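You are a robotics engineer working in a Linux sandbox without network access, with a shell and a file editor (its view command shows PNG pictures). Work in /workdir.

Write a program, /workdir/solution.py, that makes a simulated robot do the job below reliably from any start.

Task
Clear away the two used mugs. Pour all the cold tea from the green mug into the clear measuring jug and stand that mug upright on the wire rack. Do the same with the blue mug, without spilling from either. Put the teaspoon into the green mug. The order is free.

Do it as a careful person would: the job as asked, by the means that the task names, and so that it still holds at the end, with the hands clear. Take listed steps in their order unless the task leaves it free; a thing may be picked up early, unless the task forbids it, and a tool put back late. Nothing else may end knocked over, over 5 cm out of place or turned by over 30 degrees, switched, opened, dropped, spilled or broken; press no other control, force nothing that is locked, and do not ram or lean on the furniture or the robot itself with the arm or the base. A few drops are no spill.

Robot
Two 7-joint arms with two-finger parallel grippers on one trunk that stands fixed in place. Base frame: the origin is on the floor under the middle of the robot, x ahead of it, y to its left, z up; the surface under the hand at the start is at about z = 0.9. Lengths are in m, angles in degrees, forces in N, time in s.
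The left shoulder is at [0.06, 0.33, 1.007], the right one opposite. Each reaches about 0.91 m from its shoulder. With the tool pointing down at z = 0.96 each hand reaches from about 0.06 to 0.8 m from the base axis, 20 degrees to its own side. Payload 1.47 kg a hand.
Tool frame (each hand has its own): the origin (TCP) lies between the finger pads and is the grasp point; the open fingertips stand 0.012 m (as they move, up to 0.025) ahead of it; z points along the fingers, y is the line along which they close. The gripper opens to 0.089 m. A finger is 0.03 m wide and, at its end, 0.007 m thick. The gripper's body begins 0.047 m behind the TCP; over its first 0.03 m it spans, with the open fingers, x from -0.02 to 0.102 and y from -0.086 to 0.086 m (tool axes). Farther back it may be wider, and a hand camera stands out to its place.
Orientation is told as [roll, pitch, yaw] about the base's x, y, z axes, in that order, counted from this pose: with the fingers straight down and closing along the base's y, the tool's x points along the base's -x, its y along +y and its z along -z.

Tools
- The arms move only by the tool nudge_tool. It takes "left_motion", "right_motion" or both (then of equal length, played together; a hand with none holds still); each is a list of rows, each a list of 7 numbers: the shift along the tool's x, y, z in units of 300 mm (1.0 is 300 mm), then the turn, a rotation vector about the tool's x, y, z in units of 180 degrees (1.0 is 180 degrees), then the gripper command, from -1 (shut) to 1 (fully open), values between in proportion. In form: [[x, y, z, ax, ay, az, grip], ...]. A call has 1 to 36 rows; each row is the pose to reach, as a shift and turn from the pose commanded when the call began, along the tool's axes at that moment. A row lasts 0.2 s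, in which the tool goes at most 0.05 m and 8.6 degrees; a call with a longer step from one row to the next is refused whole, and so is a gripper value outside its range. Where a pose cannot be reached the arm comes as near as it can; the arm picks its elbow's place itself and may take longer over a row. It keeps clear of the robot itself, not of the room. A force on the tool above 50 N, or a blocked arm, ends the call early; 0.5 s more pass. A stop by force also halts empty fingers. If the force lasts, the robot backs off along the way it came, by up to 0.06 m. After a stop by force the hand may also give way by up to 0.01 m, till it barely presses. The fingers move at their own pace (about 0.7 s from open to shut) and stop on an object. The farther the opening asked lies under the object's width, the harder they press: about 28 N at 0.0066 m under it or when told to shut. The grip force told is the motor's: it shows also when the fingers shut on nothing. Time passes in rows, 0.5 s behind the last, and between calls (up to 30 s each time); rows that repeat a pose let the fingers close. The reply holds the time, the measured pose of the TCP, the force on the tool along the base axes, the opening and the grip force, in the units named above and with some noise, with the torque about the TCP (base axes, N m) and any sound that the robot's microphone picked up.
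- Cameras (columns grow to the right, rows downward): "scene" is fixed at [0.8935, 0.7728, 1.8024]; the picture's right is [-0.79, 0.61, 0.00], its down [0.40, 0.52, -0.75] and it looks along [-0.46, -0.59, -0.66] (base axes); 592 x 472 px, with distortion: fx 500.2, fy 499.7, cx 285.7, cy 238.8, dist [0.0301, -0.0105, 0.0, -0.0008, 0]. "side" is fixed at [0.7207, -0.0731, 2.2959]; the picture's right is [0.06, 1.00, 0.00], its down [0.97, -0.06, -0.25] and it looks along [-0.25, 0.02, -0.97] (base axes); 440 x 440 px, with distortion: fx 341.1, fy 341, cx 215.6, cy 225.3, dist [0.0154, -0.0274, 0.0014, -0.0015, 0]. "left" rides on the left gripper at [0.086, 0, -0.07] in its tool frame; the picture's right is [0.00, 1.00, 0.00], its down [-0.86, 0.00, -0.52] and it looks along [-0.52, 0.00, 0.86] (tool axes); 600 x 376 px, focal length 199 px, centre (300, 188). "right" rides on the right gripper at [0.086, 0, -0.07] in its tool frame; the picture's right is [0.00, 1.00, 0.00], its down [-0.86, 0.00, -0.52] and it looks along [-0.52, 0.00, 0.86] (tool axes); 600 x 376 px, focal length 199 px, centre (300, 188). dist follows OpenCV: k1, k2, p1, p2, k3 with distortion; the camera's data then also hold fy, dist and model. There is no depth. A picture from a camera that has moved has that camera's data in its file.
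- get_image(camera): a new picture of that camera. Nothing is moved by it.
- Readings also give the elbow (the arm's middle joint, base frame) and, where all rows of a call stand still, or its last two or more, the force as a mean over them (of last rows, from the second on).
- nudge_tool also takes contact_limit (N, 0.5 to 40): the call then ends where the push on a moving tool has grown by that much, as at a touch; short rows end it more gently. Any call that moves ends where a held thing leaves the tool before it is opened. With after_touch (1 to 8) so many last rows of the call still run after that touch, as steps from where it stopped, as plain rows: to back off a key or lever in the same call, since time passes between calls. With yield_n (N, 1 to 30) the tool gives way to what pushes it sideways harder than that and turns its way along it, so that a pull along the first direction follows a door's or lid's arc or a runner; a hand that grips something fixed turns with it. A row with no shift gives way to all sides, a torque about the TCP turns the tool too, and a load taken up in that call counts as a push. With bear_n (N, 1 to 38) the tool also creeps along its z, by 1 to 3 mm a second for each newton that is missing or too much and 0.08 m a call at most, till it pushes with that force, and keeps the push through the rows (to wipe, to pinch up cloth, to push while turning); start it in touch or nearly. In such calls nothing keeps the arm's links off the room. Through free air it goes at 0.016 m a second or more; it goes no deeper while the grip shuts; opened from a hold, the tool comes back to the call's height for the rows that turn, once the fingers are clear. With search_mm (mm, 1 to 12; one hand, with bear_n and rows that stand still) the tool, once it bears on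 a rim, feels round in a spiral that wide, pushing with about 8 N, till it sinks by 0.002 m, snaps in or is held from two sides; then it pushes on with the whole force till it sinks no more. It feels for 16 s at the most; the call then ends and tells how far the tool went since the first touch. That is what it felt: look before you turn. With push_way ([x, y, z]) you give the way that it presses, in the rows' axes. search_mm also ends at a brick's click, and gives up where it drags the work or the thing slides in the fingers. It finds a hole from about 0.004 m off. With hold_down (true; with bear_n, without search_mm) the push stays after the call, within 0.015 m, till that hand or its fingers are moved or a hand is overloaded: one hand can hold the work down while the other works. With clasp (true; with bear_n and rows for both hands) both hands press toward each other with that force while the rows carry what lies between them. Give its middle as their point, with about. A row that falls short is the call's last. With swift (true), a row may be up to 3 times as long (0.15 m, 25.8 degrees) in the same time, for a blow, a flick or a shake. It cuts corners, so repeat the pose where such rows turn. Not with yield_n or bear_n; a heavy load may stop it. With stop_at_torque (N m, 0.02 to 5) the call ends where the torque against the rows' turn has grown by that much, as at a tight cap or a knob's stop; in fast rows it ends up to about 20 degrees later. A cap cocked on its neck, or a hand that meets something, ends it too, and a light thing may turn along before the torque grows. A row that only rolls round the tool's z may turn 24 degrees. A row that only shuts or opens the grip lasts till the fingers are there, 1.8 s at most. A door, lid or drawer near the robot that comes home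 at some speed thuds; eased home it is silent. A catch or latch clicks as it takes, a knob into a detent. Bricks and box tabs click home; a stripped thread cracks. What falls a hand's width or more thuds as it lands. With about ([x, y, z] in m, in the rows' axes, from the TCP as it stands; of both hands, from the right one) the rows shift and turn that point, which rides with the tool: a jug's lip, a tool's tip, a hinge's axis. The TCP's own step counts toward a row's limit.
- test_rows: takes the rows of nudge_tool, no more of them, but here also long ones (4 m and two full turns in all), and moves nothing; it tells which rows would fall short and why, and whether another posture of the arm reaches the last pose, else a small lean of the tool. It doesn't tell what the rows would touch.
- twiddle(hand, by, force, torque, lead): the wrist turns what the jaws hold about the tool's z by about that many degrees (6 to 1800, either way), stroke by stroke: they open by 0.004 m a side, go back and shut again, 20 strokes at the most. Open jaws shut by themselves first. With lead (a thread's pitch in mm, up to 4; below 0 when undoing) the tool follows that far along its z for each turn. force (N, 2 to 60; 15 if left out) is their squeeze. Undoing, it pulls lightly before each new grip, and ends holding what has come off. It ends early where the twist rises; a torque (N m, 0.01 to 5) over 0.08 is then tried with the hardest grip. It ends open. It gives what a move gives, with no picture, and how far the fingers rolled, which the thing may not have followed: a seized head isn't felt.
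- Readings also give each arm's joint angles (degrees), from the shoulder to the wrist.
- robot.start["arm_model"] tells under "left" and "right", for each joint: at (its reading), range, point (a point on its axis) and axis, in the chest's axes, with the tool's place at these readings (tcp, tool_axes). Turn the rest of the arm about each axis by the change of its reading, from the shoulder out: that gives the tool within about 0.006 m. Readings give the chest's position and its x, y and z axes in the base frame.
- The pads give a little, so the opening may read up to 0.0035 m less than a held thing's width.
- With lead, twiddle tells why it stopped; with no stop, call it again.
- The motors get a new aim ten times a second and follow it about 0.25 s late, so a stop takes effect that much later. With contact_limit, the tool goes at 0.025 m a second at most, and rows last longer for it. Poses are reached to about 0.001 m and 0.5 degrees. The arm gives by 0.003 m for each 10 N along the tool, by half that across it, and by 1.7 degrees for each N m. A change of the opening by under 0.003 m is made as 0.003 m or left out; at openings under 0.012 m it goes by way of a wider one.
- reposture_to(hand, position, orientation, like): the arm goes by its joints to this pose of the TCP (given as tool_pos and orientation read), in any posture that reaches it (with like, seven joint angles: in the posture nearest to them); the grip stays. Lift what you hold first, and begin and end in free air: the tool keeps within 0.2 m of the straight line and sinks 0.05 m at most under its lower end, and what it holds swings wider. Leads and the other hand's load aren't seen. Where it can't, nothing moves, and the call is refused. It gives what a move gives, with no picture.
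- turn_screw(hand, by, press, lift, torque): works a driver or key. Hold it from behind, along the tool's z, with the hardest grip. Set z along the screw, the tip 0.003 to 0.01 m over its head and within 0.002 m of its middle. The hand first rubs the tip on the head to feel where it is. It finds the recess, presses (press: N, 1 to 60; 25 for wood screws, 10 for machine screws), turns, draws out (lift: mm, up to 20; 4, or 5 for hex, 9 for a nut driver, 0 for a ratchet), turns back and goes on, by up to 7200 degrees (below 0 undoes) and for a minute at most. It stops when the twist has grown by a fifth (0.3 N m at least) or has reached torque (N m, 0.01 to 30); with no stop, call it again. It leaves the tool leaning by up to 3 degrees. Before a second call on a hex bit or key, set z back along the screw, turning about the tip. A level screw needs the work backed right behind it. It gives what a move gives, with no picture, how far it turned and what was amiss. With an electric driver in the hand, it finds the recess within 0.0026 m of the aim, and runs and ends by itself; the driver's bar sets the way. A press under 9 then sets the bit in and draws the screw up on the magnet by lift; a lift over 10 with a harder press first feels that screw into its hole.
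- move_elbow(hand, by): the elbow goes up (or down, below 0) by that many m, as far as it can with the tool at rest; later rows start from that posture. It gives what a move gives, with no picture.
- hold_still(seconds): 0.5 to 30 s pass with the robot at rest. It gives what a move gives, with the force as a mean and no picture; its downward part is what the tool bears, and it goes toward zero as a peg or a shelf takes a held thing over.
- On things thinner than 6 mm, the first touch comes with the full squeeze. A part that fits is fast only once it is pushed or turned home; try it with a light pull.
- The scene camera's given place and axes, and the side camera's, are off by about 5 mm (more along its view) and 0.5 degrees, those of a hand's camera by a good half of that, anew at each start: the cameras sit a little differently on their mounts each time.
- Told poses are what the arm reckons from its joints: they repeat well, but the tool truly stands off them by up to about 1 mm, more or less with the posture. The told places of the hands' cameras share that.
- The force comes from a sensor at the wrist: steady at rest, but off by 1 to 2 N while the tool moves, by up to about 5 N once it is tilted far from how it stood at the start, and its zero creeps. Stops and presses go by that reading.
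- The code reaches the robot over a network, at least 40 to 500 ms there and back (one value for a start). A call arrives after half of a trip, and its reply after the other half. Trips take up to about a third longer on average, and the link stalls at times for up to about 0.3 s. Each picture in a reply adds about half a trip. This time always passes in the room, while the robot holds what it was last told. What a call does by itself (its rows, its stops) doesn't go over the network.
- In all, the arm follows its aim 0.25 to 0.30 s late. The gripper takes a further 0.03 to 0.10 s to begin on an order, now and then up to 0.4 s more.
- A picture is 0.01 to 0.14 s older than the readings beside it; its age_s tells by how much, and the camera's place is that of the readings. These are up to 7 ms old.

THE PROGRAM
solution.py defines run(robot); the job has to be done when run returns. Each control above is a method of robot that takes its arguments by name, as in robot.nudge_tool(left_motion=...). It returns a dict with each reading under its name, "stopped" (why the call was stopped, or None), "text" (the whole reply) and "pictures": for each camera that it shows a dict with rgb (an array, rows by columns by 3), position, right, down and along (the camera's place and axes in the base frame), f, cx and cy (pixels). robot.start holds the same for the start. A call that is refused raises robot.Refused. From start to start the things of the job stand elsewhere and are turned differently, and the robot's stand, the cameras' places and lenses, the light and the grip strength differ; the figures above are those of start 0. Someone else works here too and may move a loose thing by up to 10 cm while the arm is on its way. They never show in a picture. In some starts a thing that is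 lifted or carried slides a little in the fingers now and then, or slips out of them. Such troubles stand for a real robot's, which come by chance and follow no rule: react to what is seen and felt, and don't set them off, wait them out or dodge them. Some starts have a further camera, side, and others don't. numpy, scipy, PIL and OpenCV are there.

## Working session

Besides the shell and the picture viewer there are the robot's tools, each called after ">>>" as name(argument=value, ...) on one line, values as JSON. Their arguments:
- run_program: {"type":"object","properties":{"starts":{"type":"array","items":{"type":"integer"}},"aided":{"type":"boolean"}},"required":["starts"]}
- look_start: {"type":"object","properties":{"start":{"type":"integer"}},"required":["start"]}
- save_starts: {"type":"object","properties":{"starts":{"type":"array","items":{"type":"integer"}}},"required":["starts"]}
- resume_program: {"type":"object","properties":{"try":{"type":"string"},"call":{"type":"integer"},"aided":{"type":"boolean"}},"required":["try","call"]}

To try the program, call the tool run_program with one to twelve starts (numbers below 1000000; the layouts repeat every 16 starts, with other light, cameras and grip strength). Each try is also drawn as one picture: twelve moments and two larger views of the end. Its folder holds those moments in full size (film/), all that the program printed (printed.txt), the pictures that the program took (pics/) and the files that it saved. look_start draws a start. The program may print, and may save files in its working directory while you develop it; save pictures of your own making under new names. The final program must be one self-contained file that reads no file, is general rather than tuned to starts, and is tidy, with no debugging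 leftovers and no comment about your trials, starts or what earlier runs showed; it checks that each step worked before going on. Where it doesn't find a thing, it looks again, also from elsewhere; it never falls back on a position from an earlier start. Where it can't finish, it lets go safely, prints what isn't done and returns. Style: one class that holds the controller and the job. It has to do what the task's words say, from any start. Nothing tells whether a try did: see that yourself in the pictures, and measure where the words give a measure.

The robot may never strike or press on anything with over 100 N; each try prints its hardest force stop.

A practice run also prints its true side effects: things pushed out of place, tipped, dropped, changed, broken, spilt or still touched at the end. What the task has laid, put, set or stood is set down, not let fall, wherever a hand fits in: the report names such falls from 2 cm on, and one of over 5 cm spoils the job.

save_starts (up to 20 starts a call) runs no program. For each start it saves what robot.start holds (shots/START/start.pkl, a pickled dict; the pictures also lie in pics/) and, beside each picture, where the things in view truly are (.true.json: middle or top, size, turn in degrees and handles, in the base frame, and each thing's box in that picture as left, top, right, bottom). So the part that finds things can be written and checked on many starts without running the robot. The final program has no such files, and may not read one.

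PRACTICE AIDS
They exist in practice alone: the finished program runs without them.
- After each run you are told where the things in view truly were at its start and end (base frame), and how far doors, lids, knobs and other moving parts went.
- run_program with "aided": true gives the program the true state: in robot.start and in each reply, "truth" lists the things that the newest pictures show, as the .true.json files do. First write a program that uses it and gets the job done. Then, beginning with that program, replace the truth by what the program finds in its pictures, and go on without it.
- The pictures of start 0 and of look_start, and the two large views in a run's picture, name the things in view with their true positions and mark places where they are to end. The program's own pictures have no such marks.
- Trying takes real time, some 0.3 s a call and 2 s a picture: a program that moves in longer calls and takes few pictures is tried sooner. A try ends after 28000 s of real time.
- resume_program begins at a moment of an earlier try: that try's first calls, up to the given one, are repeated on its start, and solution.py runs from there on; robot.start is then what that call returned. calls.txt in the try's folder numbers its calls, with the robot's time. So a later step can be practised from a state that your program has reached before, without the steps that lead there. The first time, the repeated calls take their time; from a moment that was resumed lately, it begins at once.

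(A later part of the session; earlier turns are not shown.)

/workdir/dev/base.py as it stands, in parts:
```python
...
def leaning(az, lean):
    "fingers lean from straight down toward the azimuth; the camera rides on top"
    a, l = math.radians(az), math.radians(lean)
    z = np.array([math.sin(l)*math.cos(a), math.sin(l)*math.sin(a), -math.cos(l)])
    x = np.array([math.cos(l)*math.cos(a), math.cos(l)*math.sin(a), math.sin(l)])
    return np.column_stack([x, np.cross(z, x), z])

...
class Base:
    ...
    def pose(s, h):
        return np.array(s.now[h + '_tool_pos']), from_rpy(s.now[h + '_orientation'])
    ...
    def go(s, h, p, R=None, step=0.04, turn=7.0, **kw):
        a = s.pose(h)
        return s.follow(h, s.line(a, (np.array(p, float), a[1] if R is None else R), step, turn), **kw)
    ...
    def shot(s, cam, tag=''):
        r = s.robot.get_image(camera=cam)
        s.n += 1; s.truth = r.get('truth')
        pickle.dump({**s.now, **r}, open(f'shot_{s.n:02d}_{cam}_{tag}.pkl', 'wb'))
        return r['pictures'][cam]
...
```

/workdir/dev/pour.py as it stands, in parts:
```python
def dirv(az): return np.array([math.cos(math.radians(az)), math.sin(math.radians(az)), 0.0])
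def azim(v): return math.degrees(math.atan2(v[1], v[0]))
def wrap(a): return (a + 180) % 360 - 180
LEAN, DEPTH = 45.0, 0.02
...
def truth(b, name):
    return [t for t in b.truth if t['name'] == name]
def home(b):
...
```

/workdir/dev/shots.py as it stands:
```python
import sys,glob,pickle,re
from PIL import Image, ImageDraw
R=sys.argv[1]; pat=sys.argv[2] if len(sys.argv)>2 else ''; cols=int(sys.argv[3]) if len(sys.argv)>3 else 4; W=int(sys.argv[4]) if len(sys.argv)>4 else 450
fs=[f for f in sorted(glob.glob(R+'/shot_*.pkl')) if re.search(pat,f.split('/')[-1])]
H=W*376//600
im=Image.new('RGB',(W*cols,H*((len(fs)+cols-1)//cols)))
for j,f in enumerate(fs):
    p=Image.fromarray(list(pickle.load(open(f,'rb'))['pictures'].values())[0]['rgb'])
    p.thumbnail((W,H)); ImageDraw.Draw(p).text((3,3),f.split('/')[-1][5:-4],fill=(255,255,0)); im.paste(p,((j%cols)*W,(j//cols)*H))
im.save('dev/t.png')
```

```bash
cd /workdir; R=runs/006_start13; sed 's/elbow=[^]]*]//; s/orientation=[^]]*]//' $R/printed.txt | cut -c1-220 | head -8; python3 dev/shots.py $R '01|02|03|04|05|06|08|10|13|16|18|19' 3 600
```

```text
home t 6.9 tool_pos=[0.3503, -0.2502, 1.2399]  joint angles=[15.1, -59.5, 1.9, 132.9, -3.2, 64.9, 7.1]  wrist_force=[-0.5, -0.5, -0.3] torque=[0.05, -0.08, 0.04] grip_width=0.0888 grasp_force=0.0 None []
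home t 6.9 tool_pos=[0.3498, 0.2502, 1.2392]  joint angles=[-8.4, -61.7, 10.5, 132.4, 17.2, 67.5, -10.4]  wrist_force=[-1.0, 0.7, 0.8] torque=[-0.06, -0.03, -0.06] grip_width=0.0888 grasp_force=0.1 None []
 t 9.6 tool_pos=[0.3566, 0.0335, 1.1284]  joint angles=[43.7, -31.6, 5.9, 139.6, 12.8, 27.5, -12.9]  wrist_force=[-0.3, -0.5, -0.1] torque=[0.06, -0.04, -0.01] grip_width=0.0308 grasp_force=0.1 None []
low t 12.4 tool_pos=[0.3584, 0.0332, 0.9394]  joint angles=[74.6, -13.0, -19.2, 158.0, 22.7, -11.6, -23.9]  wrist_force=[-0.1, -0.4, 0.1] torque=[0.02, -0.01, 0.01] grip_width=0.0308 grasp_force=0.0 None []
stopped stopped in row 9 (right hand): the force on the tool changed by as much as was asked; the commanded pose now lies on the row's line, as far along as the tool got
touch t 14.8 tool_pos=[0.3577, 0.0338, 0.9277]  joint angles=[82.5, -11.4, -27.9, 158.7, 18.8, -14.5, -21.1]  wrist_force=[-0.3, -0.3, 0.5] torque=[0.03, -0.03, -0.02] grip_width=0.0308 grasp_force=0.1 stopped in row 9 (
[0.3580346  0.03339084 0.92828427]
back t 15.8 tool_pos=[0.3577, 0.0331, 0.9308]  joint angles=[83.7, -12.3, -29.6, 159.0, 17.5, -14.5, -21.0]  wrist_force=[0.0, -0.5, -0.2] torque=[0.05, -0.01, 0.02] grip_width=0.0308 grasp_force=0.0 None []
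```

View /workdir/dev/t.png

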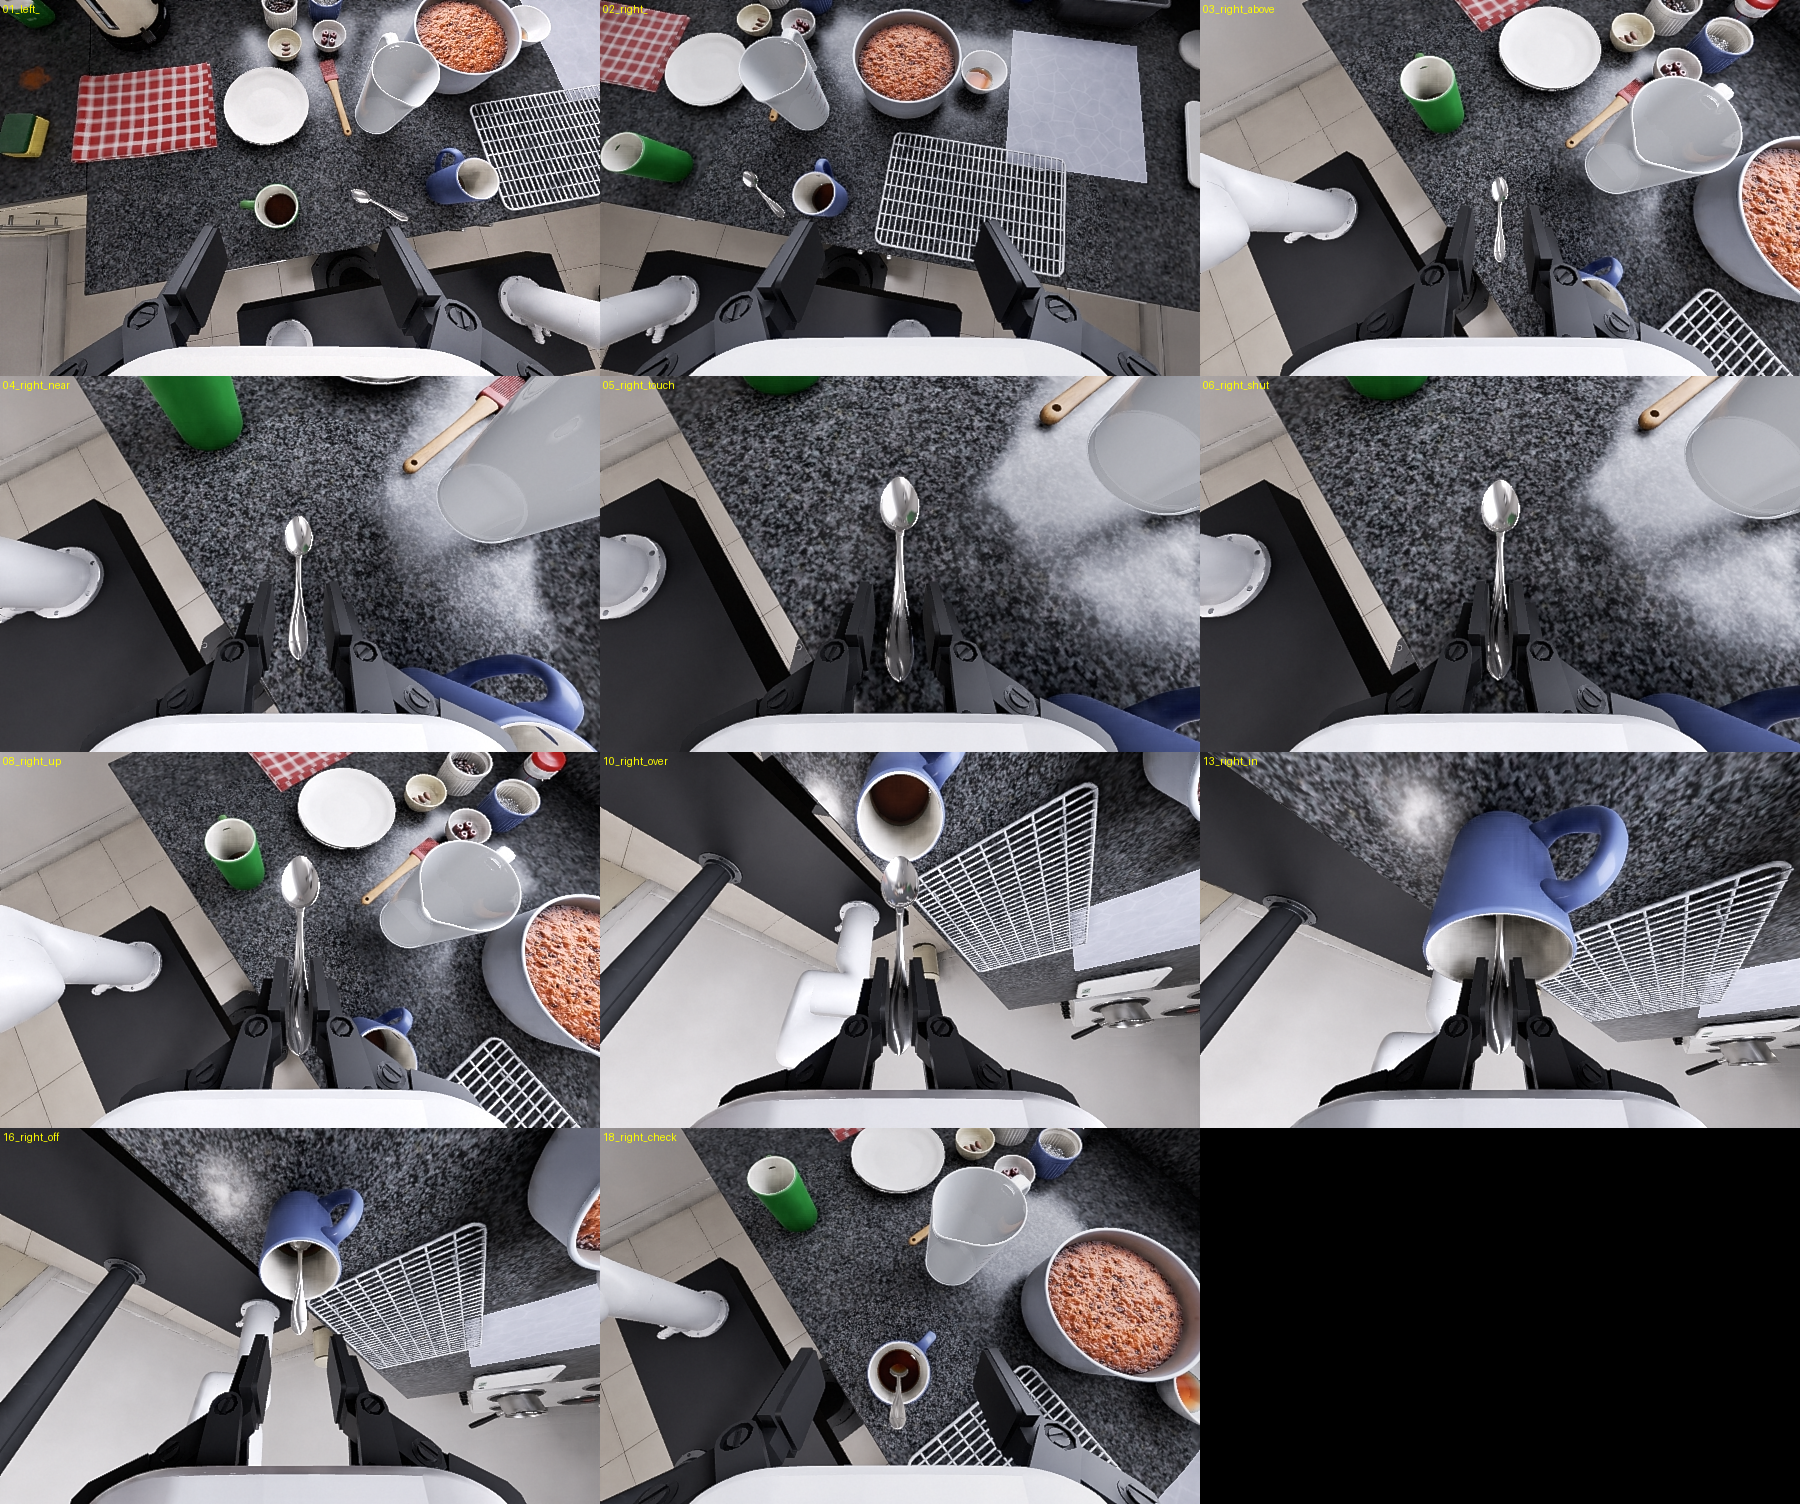

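```bash
cd /workdir; cat > dev/e4.py <<'E'
def run(robot):
    b = Base(robot); b.truth = robot.start['truth']
    T = list(b.truth)
    pickle.dump(robot.start, open('start.pkl', 'wb'))
    home(b); b.shot('left', 'look'); T += b.truth; b.shot('right', 'look'); T += b.truth; b.shot('scene', 'look'); b.truth += T
    mugs = sorted(truth(b, 'mug'), key=lambda t: t['centre'][1])
    sp = truth(b, 'teaspoon')[0]; rack = truth(b, 'rack')[0]
    j = truth(b, 'measuring jug')[0]; jug = (np.array(j['centre']) - 0.015 * dirv(j['yaw']))[:2]
    for h, m, sg in (('right', mugs[0], -1), ('left', mugs[-1], 1)):
        S = np.array([0.06, 0.33 * sg]); start = b.pose(h)
        c = np.array(m['centre']) - 0.019 * dirv(m['yaw']); c[2] = 0.995 - DEPTH
        rad = azim(c[:2] - S)
        az = min((a for a in range(-180, 180, 5) if abs(math.sin(math.radians(a - m['yaw']))) < math.sin(math.radians(40))), key=lambda a: abs(wrap(a - rad)))
        b.go(h, c + [0, 0, 0.14], leaning(az, 45)); b.shot(h, 'mughigh')
        b.go(h, c + [0, 0, 0.07], leaning(az, 45)); b.shot(h, 'muglow')
        b.go(h, c + [0, 0, 0.17])
        a = azim(jug - S)
        b.go(h, np.r_[jug, 1.15] - 0.13 * dirv(a), leaning(a, 45)); b.shot(h, 'jug')
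        p = np.array(sp['centre']); a = azim(p[:2] - S)
        b.go(h, p + [0, 0, 0.22] - 0.06 * dirv(a), leaning(a, 45)); b.shot(h, 'spoon')
        b.go(h, *start)
    b.go('right', np.array(rack['top']) + [-0.1, 0, 0.28], leaning(-20, 45)); b.shot('right', 'rack')
E
cat dev/base.py dev/pour.py dev/e4.py > solution.py
```

```text
(no output)
```

>>> run_program(starts=[16,17,18,19,20,21,22,23,24,25,26,27], aided=true)

```text
start 16: the program ran to its end; ended at 36 s after 26 calls; force stops 0; side effects: none; picture: runs/007_start16/film.png
truly, at the start (base frame, m): mug middle [0.403, 0.49, 0.947], turned 137.0 degrees; measuring jug middle [0.665, 0.02, 0.972], turned 0.0 degrees; rack top [0.538, -0.573, 0.918], turned 90.0 degrees; mug middle [0.477, -0.102, 0.947], turned 90.0 degrees; teaspoon middle [0.486, 0.141, 0.906], turned -167.0 degrees
truly, at the end (base frame, m): mug middle [0.403, 0.49, 0.947], turned 137.0 degrees; measuring jug middle [0.665, 0.02, 0.972], turned 0.0 degrees; rack top [0.538, -0.573, 0.918], turned 90.0 degrees; mug middle [0.477, -0.102, 0.947], turned 90.0 degrees; teaspoon middle [0.486, 0.141, 0.906], turned -167.0 degrees; cooling rack middle [0.538, -0.573, 0.909], turned 90.0 degrees
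truly, parts that move: top drawer slides from 0 (shut) to 475 (open) mm: 0 at the start, 0 to 0 on the way, 0 at the end
home t 7.0 tool_pos=[0.3499, -0.2503, 1.2395] orientation=[-0.1, 41.8, -170.1] joint angles=[12.5, -59.6, 2.9, 132.8, -0.8, 65.1, 5.1] elbow=[-0.1611, -0.3761, 1.2] wrist_force=[0.0, 0.5, -0.5] torque=[-0.06, -0.07, -0.04] grip_width=0.0889 grasp_force=0.1 None []
home t 7.0 tool_pos=[0.3504, 0.2501, 1.2399] orientation=[0.3, 42.1, 170.4] joint angles=[10.6, -59.8, 3.7, 133.1, 0.8, 64.6, 3.8] elbow=[-0.1639, 0.368, 1.199] wrist_force=[0.2, -0.1, 0.4] torque=[-0.02, 0.0, 0.06] grip_width=0.0889 grasp_force=0.0 None []

start 17: the program ran to its end; ended at 30 s after 26 calls; force stops 0; side effects: none; picture: runs/007_start17/film.png
truly, at the start (base frame, m): mug middle [0.465, 0.337, 0.947], turned -19.0 degrees; measuring jug middle [0.665, 0.07, 0.972], turned 0.0 degrees; rack top [0.5, -0.35, 0.918], turned -90.0 degrees; mug middle [0.396, -0.066, 0.947], turned 168.0 degrees; teaspoon middle [0.521, 0.078, 0.906], turned 73.0 degrees
truly, at the end (base frame, m): mug middle [0.465, 0.337, 0.947], turned -19.0 degrees; measuring jug middle [0.665, 0.07, 0.972], turned 0.0 degrees; rack top [0.5, -0.35, 0.918], turned -90.0 degrees; mug middle [0.396, -0.066, 0.947], turned 168.0 degrees; teaspoon middle [0.521, 0.078, 0.906], turned 73.0 degrees; cooling rack middle [0.5, -0.35, 0.909], turned -90.0 degrees
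truly, parts that move: top drawer slides from 0 (shut) to 475 (open) mm: 0 at the start, 0 to 0 on the way, 0 at the end
home t 7.1 tool_pos=[0.3496, -0.25, 1.2398] orientation=[-0.1, 42.1, -170.0] joint angles=[-10.8, -62.3, 11.2, 132.4, 19.2, 67.9, -12.3] elbow=[-0.1691, -0.2758, 1.1889] wrist_force=[0.3, 0.4, 0.3] torque=[-0.05, 0.05, -0.03] grip_width=0.0887 grasp_force=0.0 None []
home t 7.1 tool_pos=[0.3506, 0.2509, 1.2392] orientation=[0.1, 41.9, 170.1] joint angles=[8.8, -59.8, 4.2, 133.0, 2.4, 64.9, 2.2] elbow=[-0.165, 0.361, 1.2] wrist_force=[0.1, -0.4, 0.4] torque=[0.06, 0.04, 0.05] grip_width=0.0887 grasp_force=0.0 None []

start 18: the program ran to its end; ended at 28 s after 26 calls; force stops 0; side effects: none; picture: runs/007_start18/film.png
truly, at the start (base frame, m): mug middle [0.356, 0.403, 0.947], turned -179.0 degrees; measuring jug middle [0.615, 0.07, 0.972], turned 0.0 degrees; rack top [0.45, -0.35, 0.918], turned -90.0 degrees; mug middle [0.455, -0.044, 0.947], turned 76.0 degrees; teaspoon middle [0.393, 0.13, 0.906], turned -142.0 degrees; cooling rack middle [0.45, -0.35, 0.909], turned -90.0 degrees
truly, at the end (base frame, m): mug middle [0.356, 0.403, 0.947], turned -179.0 degrees; measuring jug middle [0.615, 0.07, 0.972], turned 0.0 degrees; rack top [0.45, -0.35, 0.918], turned -90.0 degrees; mug middle [0.455, -0.044, 0.947], turned 76.0 degrees; teaspoon middle [0.393, 0.13, 0.906], turned -142.0 degrees; cooling rack middle [0.45, -0.35, 0.909], turned -90.0 degrees
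truly, parts that move: top drawer slides from 0 (shut) to 475 (open) mm: 0 at the start, 0 to 0 on the way, 0 at the end
home t 7.1 tool_pos=[0.35, -0.2496, 1.2403] orientation=[-0.1, 42.0, -170.2] joint angles=[-7.8, -61.6, 10.3, 132.3, 16.6, 67.2, -9.9] elbow=[-0.17, -0.289, 1.192] wrist_force=[0.4, 1.0, -0.2] torque=[-0.1, 0.01, -0.09] grip_width=0.0888 grasp_force=0.2 None []
home t 7.1 tool_pos=[0.3496, 0.2504, 1.2398] orientation=[-0.2, 42.1, 169.9] joint angles=[10.3, -60.0, 3.8, 133.1, 0.9, 64.7, 3.4] elbow=[-0.1651, 0.3669, 1.1991] wrist_force=[-3.3, -0.5, 1.0] torque=[0.06, -0.27, 0.09] grip_width=0.0888 grasp_force=0.1 None []

start 19: the program ran to its end; ended at 34 s after 26 calls; force stops 0; side effects: none; picture: runs/007_start19/film.png
truly, at the start (base frame, m): mug middle [0.402, 0.42, 0.947], turned -94.0 degrees; measuring jug middle [0.665, 0.07, 0.972], turned 0.0 degrees; rack top [0.479, -0.345, 0.918], turned 86.0 degrees; mug middle [0.444, -0.01, 0.947], turned 82.0 degrees; teaspoon middle [0.373, 0.171, 0.906], turned -95.0 degrees
truly, at the end (base frame, m): mug middle [0.402, 0.42, 0.947], turned -94.0 degrees; measuring jug middle [0.665, 0.07, 0.972], turned 0.0 degrees; rack top [0.479, -0.345, 0.918], turned 86.0 degrees; mug middle [0.444, -0.01, 0.947], turned 82.0 degrees; teaspoon middle [0.373, 0.171, 0.906], turned -95.0 degrees; cooling rack middle [0.479, -0.345, 0.909], turned 86.0 degrees
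truly, parts that move: top drawer slides from 0 (shut) to 475 (open) mm: 0 at the start, 0 to 0 on the way, 0 at the end; second drawer slides from 0 (shut) to 475 (open) mm: 0 at the start, 0 to 0 on the way, 0 at the end
home t 6.9 tool_pos=[0.3507, -0.2504, 1.2392] orientation=[-0.1, 41.8, -170.0] joint angles=[-11.1, -61.9, 11.2, 132.1, 19.4, 68.2, -12.6] elbow=[-0.168, -0.275, 1.19] wrist_force=[0.5, 0.1, -0.5] torque=[0.0, 0.02, 0.0] grip_width=0.0887 grasp_force=0.0 None []
home t 6.9 tool_pos=[0.3501, 0.2498, 1.2397] orientation=[0.0, 41.9, 170.0] joint angles=[4.1, -60.2, 6.1, 132.8, 6.5, 65.3, -1.4] elbow=[-0.168, 0.3409, 1.198] wrist_force=[-0.1, -0.2, 0.4] torque=[0.01, 0.06, 0.05] grip_width=0.0887 grasp_force=0.1 None []

start 20: the program ran to its end; ended at 30 s after 26 calls; force stops 0; side effects: none; picture: runs/007_start20/film.png
truly, at the start (base frame, m): mug middle [0.435, 0.266, 0.947], turned 123.0 degrees; measuring jug middle [0.615, -0.03, 0.972], turned 0.0 degrees; rack top [0.43, -0.429, 0.918], turned -83.0 degrees; mug middle [0.361, -0.067, 0.947], turned 62.0 degrees; teaspoon middle [0.419, 0.106, 0.906], turned 158.0 degrees; cooling rack middle [0.43, -0.429, 0.909], turned -83.0 degrees
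truly, at the end (base frame, m): mug middle [0.435, 0.266, 0.947], turned 123.0 degrees; measuring jug middle [0.615, -0.03, 0.972], turned 0.0 degrees; rack top [0.43, -0.429, 0.918], turned -83.0 degrees; mug middle [0.361, -0.067, 0.947], turned 62.0 degrees; teaspoon middle [0.419, 0.106, 0.906], turned 158.0 degrees; cooling rack middle [0.43, -0.429, 0.909], turned -83.0 degrees; side plate middle [0.658, 0.229, 0.916], turned -70.0 degrees
truly, parts that move: top drawer slides from 0 (shut) to 475 (open) mm: 0 at the start, 0 to 0 on the way, 0 at the end
home t 7.0 tool_pos=[0.3505, -0.25, 1.2393] orientation=[0.1, 41.7, -169.9] joint angles=[15.7, -59.4, 1.7, 132.8, -3.7, 65.1, 7.4] elbow=[-0.1568, -0.39, 1.2021] wrist_force=[-0.8, 1.2, 0.0] torque=[-0.14, -0.08, -0.13] grip_width=0.0888 grasp_force=0.1 None []
home t 7.0 tool_pos=[0.3499, 0.2498, 1.2398] orientation=[-0.1, 42.1, 169.7] joint angles=[-8.1, -61.8, 10.4, 132.5, 17.0, 67.1, -10.6] elbow=[-0.1701, 0.288, 1.1911] wrist_force=[2.3, -1.4, -0.4] torque=[0.14, 0.23, 0.09] grip_width=0.0888 grasp_force=0.0 None []

start 21: the program ran to its end; ended at 32 s after 26 calls; force stops 0; side effects: none; picture: runs/007_start21/film.png
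truly, at the start (base frame, m): mug middle [0.393, 0.42, 0.947], turned 174.0 degrees; measuring jug middle [0.665, 0.07, 0.972], turned 0.0 degrees; rack top [0.488, -0.523, 0.918], turned 72.0 degrees; mug middle [0.476, -0.117, 0.947], turned -21.0 degrees; teaspoon middle [0.552, 0.225, 0.906], turned 89.0 degrees
truly, at the end (base frame, m): mug middle [0.393, 0.42, 0.947], turned 174.0 degrees; measuring jug middle [0.665, 0.07, 0.972], turned 0.0 degrees; rack top [0.488, -0.523, 0.918], turned 72.0 degrees; mug middle [0.476, -0.117, 0.947], turned -21.0 degrees; teaspoon middle [0.552, 0.225, 0.906], turned 89.0 degrees; cooling rack middle [0.488, -0.523, 0.909], turned 72.0 degrees
truly, parts that move: top drawer slides from 0 (shut) to 475 (open) mm: 0 at the start, 0 to 0 on the way, 0 at the end
home t 6.9 tool_pos=[0.3502, -0.2495, 1.2398] orientation=[0.0, 42.1, -170.2] joint angles=[-10.7, -62.2, 11.3, 132.3, 19.0, 67.8, -11.9] elbow=[-0.1693, -0.276, 1.1888] wrist_force=[2.1, 0.2, 0.9] torque=[-0.04, 0.32, 0.01] grip_width=0.0888 grasp_force=0.0 None []
home t 6.9 tool_pos=[0.35, 0.2503, 1.2404] orientation=[-0.1, 42.3, 170.1] joint angles=[8.1, -60.1, 4.7, 133.1, 2.8, 64.7, 1.9] elbow=[-0.166, 0.3579, 1.198] wrist_force=[-1.4, -1.4, -2.3] torque=[0.12, -0.37, 0.18] grip_width=0.0888 grasp_force=0.1 None []

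start 22: the program ran to its end; ended at 36 s after 26 calls; force stops 0; side effects: none; picture: runs/007_start22/film.png
truly, at the start (base frame, m): mug middle [0.403, 0.468, 0.947], turned 28.0 degrees; measuring jug middle [0.615, 0.02, 0.972], turned 0.0 degrees; rack top [0.449, -0.604, 0.918], turned 67.0 degrees; mug middle [0.414, -0.12, 0.947], turned -86.0 degrees; teaspoon middle [0.361, -0.002, 0.906], turned -157.0 degrees
truly, at the end (base frame, m): mug middle [0.403, 0.468, 0.947], turned 28.0 degrees; measuring jug middle [0.615, 0.02, 0.972], turned 0.0 degrees; rack top [0.449, -0.604, 0.918], turned 67.0 degrees; mug middle [0.414, -0.12, 0.947], turned -86.0 degrees; teaspoon middle [0.361, -0.002, 0.906], turned -157.0 degrees; cooling rack middle [0.449, -0.604, 0.909], turned 67.0 degrees; side plate middle [0.658, 0.279, 0.916], turned -70.0 degrees
truly, parts that move: top drawer slides from 0 (shut) to 475 (open) mm: 0 at the start, 0 to 0 on the way, 0 at the end
home t 7.0 tool_pos=[0.35, -0.2496, 1.2391] orientation=[0.0, 41.6, -170.0] joint angles=[16.8, -59.3, 1.3, 132.8, -4.5, 65.3, 8.2] elbow=[-0.1561, -0.3939, 1.2022] wrist_force=[2.8, 1.3, -1.0] torque=[-0.11, 0.21, -0.08] grip_width=0.0888 grasp_force=0.1 None []
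home t 7.0 tool_pos=[0.3499, 0.2506, 1.2395] orientation=[0.2, 41.7, 170.1] joint angles=[-8.5, -61.5, 10.4, 132.2, 17.2, 67.6, -10.6] elbow=[-0.1691, 0.2858, 1.192] wrist_force=[0.1, 0.0, 0.1] torque=[0.0, 0.01, 0.0] grip_width=0.0888 grasp_force=0.1 None []

start 23: the program ran to its end; ended at 29 s after 26 calls; force stops 0; side effects: none; picture: runs/007_start23/film.png
truly, at the start (base frame, m): mug middle [0.486, 0.206, 0.947], turned 38.0 degrees; measuring jug middle [0.715, 0.02, 0.972], turned 0.0 degrees; rack top [0.512, -0.422, 0.918], turned 92.0 degrees; mug middle [0.513, -0.126, 0.947], turned -179.0 degrees; teaspoon middle [0.467, 0.051, 0.906], turned 147.0 degrees; cooling rack middle [0.512, -0.422, 0.909], turned 92.0 degrees
truly, at the end (base frame, m): mug middle [0.486, 0.206, 0.947], turned 38.0 degrees; measuring jug middle [0.715, 0.02, 0.972], turned 0.0 degrees; rack top [0.512, -0.422, 0.918], turned 92.0 degrees; mug middle [0.513, -0.126, 0.947], turned -179.0 degrees; teaspoon middle [0.467, 0.051, 0.906], turned 147.0 degrees; cooling rack middle [0.512, -0.422, 0.909], turned 92.0 degrees
truly, parts that move: top drawer slides from 0 (shut) to 475 (open) mm: 0 at the start, 0 to 0 on the way, 0 at the end
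home t 6.9 tool_pos=[0.3502, -0.2494, 1.2402] orientation=[0.2, 41.9, -170.0] joint angles=[16.9, -59.4, 1.4, 132.8, -4.8, 65.1, 8.5] elbow=[-0.156, -0.3941, 1.2011] wrist_force=[0.4, -1.4, 2.0] torque=[0.13, 0.27, 0.16] grip_width=0.0889 grasp_force=0.1 None []
home t 6.9 tool_pos=[0.3507, 0.2501, 1.2397] orientation=[0.0, 41.9, 170.3] joint angles=[-11.2, -62.0, 11.4, 132.2, 19.3, 68.0, -12.3] elbow=[-0.1679, 0.274, 1.19] wrist_force=[0.2, -0.6, -0.1] torque=[0.05, 0.0, 0.06] grip_width=0.0889 grasp_force=0.1 None []

start 24: the program ran to its end; ended at 40 s after 26 calls; force stops 0; side effects: none; picture: runs/007_start24/film.png
truly, at the start (base frame, m): mug middle [0.375, 0.392, 0.947], turned -14.0 degrees; measuring jug middle [0.615, 0.02, 0.972], turned 0.0 degrees; rack top [0.451, -0.435, 0.918], turned 87.0 degrees; mug middle [0.466, -0.143, 0.947], turned 36.0 degrees; teaspoon middle [0.392, 0.035, 0.906], turned -13.0 degrees
truly, at the end (base frame, m): mug middle [0.375, 0.392, 0.947], turned -14.0 degrees; measuring jug middle [0.615, 0.02, 0.972], turned 0.0 degrees; rack top [0.451, -0.435, 0.918], turned 87.0 degrees; mug middle [0.466, -0.143, 0.947], turned 36.0 degrees; teaspoon middle [0.392, 0.035, 0.906], turned -13.0 degrees; cooling rack middle [0.451, -0.435, 0.909], turned 87.0 degrees; side plate middle [0.658, 0.279, 0.916], turned -70.0 degrees
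truly, parts that move: top drawer slides from 0 (shut) to 475 (open) mm: 0 at the start, 0 to 0 on the way, 0 at the end
home t 7.0 tool_pos=[0.3498, -0.25, 1.2395] orientation=[0.0, 41.7, -170.0] joint angles=[3.7, -60.1, 6.3, 132.7, 6.8, 65.5, -1.6] elbow=[-0.1681, -0.339, 1.1981] wrist_force=[-0.6, -0.5, -0.6] torque=[0.02, -0.13, -0.01] grip_width=0.0889 grasp_force=0.1 None []
home t 7.0 tool_pos=[0.3506, 0.2502, 1.2399] orientation=[0.3, 41.9, 170.3] joint angles=[-5.0, -61.1, 9.2, 132.5, 14.3, 66.6, -7.9] elbow=[-0.1701, 0.3011, 1.1941] wrist_force=[-0.3, -0.4, -0.2] torque=[0.03, -0.07, 0.04] grip_width=0.0889 grasp_force=0.1 None []

start 25: the program ran to its end; ended at 31 s after 26 calls; force stops 0; side effects: none; picture: runs/007_start25/film.png
truly, at the start (base frame, m): mug middle [0.384, 0.348, 0.947], turned 147.0 degrees; measuring jug middle [0.615, 0.02, 0.972], turned 0.0 degrees; rack top [0.426, -0.505, 0.918], turned 97.0 degrees; mug middle [0.453, -0.063, 0.947], turned 76.0 degrees; teaspoon middle [0.335, 0.183, 0.906], turned -99.0 degrees
truly, at the end (base frame, m): mug middle [0.384, 0.348, 0.947], turned 147.0 degrees; measuring jug middle [0.615, 0.02, 0.972], turned 0.0 degrees; rack top [0.426, -0.505, 0.918], turned 97.0 degrees; mug middle [0.453, -0.063, 0.947], turned 76.0 degrees; teaspoon middle [0.335, 0.183, 0.906], turned -99.0 degrees; cooling rack middle [0.426, -0.505, 0.909], turned 97.0 degrees
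truly, parts that move: top drawer slides from 0 (shut) to 475 (open) mm: 0 at the start, 0 to 0 on the way, 0 at the end; second drawer slides from 0 (shut) to 475 (open) mm: 0 at the start, 0 to 0 on the way, 0 at the end
home t 7.0 tool_pos=[0.3505, -0.2502, 1.2394] orientation=[-0.4, 41.9, -170.2] joint angles=[-7.7, -61.5, 10.2, 132.4, 16.7, 67.2, -10.0] elbow=[-0.169, -0.2889, 1.1921] wrist_force=[-0.1, 0.2, -0.1] torque=[-0.03, -0.01, -0.03] grip_width=0.0889 grasp_force=0.0 None []
home t 7.0 tool_pos=[0.3503, 0.2503, 1.2395] orientation=[0.1, 42.0, 170.1] joint angles=[-5.6, -61.4, 9.5, 132.6, 14.8, 66.6, -8.5] elbow=[-0.17, 0.299, 1.1931] wrist_force=[-0.4, 0.4, 0.8] torque=[-0.04, 0.04, -0.03] grip_width=0.0889 grasp_force=0.0 None []

start 26: the program ran to its end; ended at 32 s after 26 calls; force stops 0; side effects: none; picture: runs/007_start26/film.png
truly, at the start (base frame, m): mug middle [0.469, 0.424, 0.947], turned 23.0 degrees; measuring jug middle [0.504, -0.074, 0.972], turned 140.0 degrees; rack top [0.519, -0.631, 0.918], turned 93.0 degrees; mug middle [0.531, -0.282, 0.947], turned 65.0 degrees; teaspoon middle [0.438, 0.224, 0.906], turned 30.0 degrees
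truly, at the end (base frame, m): mug middle [0.469, 0.424, 0.947], turned 23.0 degrees; measuring jug middle [0.504, -0.074, 0.972], turned 140.0 degrees; rack top [0.519, -0.631, 0.918], turned 93.0 degrees; mug middle [0.531, -0.282, 0.947], turned 65.0 degrees; teaspoon middle [0.438, 0.224, 0.906], turned 30.0 degrees; cooling rack middle [0.519, -0.631, 0.909], turned 93.0 degrees
truly, parts that move: top drawer slides from 0 (shut) to 475 (open) mm: 0 at the start, 0 to 0 on the way, 0 at the end
home t 6.8 tool_pos=[0.3502, -0.2501, 1.2394] orientation=[0.1, 41.9, -170.1] joint angles=[14.8, -59.5, 2.1, 132.9, -3.0, 64.9, 6.9] elbow=[-0.1593, -0.3862, 1.2011] wrist_force=[0.3, 0.0, 0.1] torque=[0.01, 0.04, 0.02] grip_width=0.0889 grasp_force=0.0 None []
home t 6.8 tool_pos=[0.3499, 0.2506, 1.2401] orientation=[-0.1, 41.9, 170.2] joint angles=[-11.0, -62.1, 11.3, 132.1, 19.1, 68.1, -12.1] elbow=[-0.1691, 0.2751, 1.1889] wrist_force=[-0.2, 0.5, -1.1] torque=[-0.07, -0.12, -0.04] grip_width=0.0889 grasp_force=0.1 None []

start 27: the program ran to its end; ended at 30 s after 26 calls; force stops 0; side effects: none; picture: runs/007_start27/film.png
truly, at the start (base frame, m): mug middle [0.4, 0.15, 0.947], turned 9.0 degrees; measuring jug middle [0.665, 0.02, 0.972], turned 0.0 degrees; rack top [0.546, -0.569, 0.918], turned 85.0 degrees; mug middle [0.469, -0.179, 0.947], turned 103.0 degrees; teaspoon middle [0.457, 0.003, 0.906], turned 49.0 degrees
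truly, at the end (base frame, m): mug middle [0.4, 0.15, 0.947], turned 9.0 degrees; measuring jug middle [0.665, 0.02, 0.972], turned 0.0 degrees; rack top [0.546, -0.569, 0.918], turned 85.0 degrees; mug middle [0.469, -0.179, 0.947], turned 103.0 degrees; teaspoon middle [0.457, 0.003, 0.906], turned 49.0 degrees; cooling rack middle [0.546, -0.569, 0.909], turned 85.0 degrees
truly, parts that move: top drawer slides from 0 (shut) to 475 (open) mm: 0 at the start, 0 to 0 on the way, 0 at the end
home t 7.0 tool_pos=[0.3504, -0.2507, 1.2396] orientation=[-0.1, 41.8, -170.1] joint angles=[-0.8, -60.5, 7.8, 132.6, 10.7, 66.0, -5.0] elbow=[-0.169, -0.32, 1.1959] wrist_force=[0.1, 0.1, 0.1] torque=[0.0, 0.01, 0.0] grip_width=0.0888 grasp_force=0.0 None []
home t 7.0 tool_pos=[0.3504, 0.25, 1.2401] orientation=[0.2, 42.1, 170.0] joint angles=[-11.8, -62.2, 11.4, 132.2, 20.1, 68.2, -13.1] elbow=[-0.1678, 0.2721, 1.1892] wrist_force=[0.3, 0.1, 0.0] torque=[-0.02, -0.01, -0.04] grip_width=0.0888 grasp_force=0.0 None []
```

```bash
cd /workdir; cat > dev/grid.py <<'E'
import sys,glob,pickle,re
from PIL import Image, ImageDraw
cols=int(sys.argv[1]); W=int(sys.argv[2]); fs=sys.argv[3:]
H=W*376//600
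im=Image.new('RGB',(W*cols,H*((len(fs)+cols-1)//cols)))
for j,f in enumerate(fs):
    p=Image.fromarray(list(pickle.load(open(f,'rb'))['pictures'].values())[0]['rgb'])
    p.thumbnail((W,H)); ImageDraw.Draw(p).text((3,3),f[5:-4],fill=(255,255,0)); im.paste(p,((j%cols)*W,(j//cols)*H))
im.save('dev/t.png')
E
python3 dev/grid.py 4 480 runs/007_start*/shot_0[12]*
```

```text
(no output)
```

View /workdir/dev/t.png

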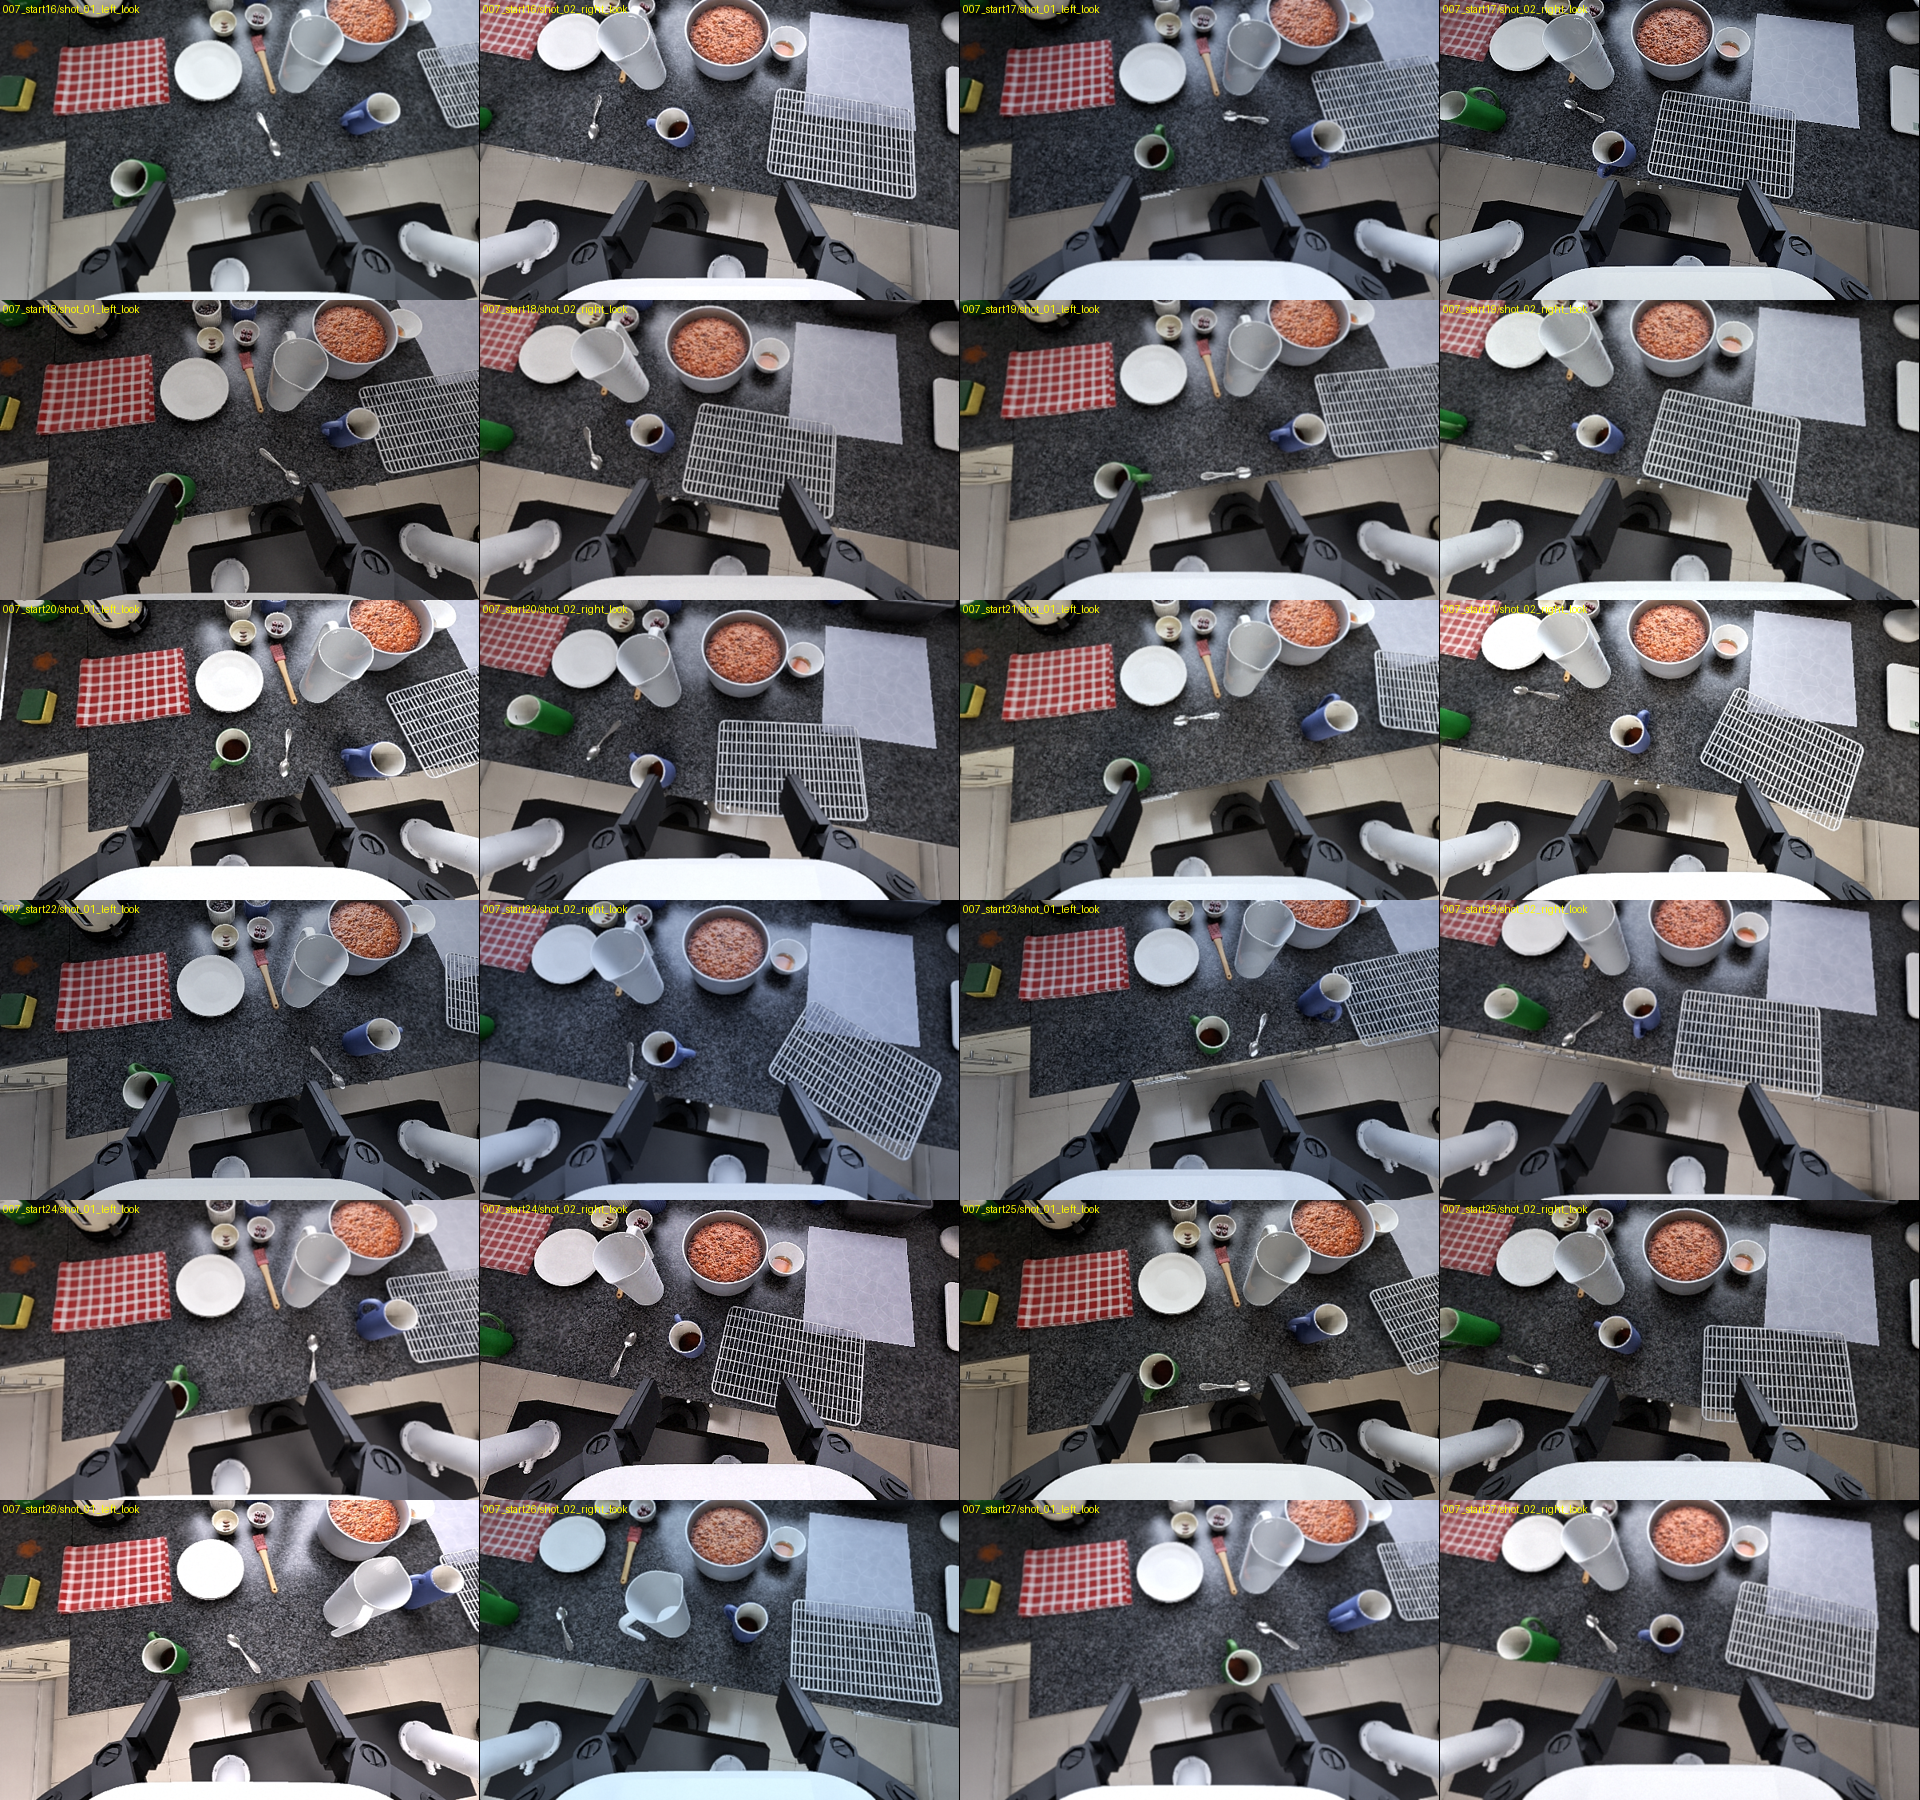

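```bash
cd /workdir; python3 - <<'E'
import glob,pickle
from PIL import Image, ImageDraw
fs=sorted(glob.glob('runs/007_start*/shot_*muglow*'))
im=Image.new('RGB',(6*300,4*300))
for j,f in enumerate(fs):
    p=Image.fromarray(list(pickle.load(open(f,'rb'))['pictures'].values())[0]['rgb']).crop((200,145,400,345)).resize((300,300),Image.LANCZOS)
    im.paste(p,((j%6)*300,(j//6)*300))
im.save('dev/t.png')
E
```

```text
(no output)
```

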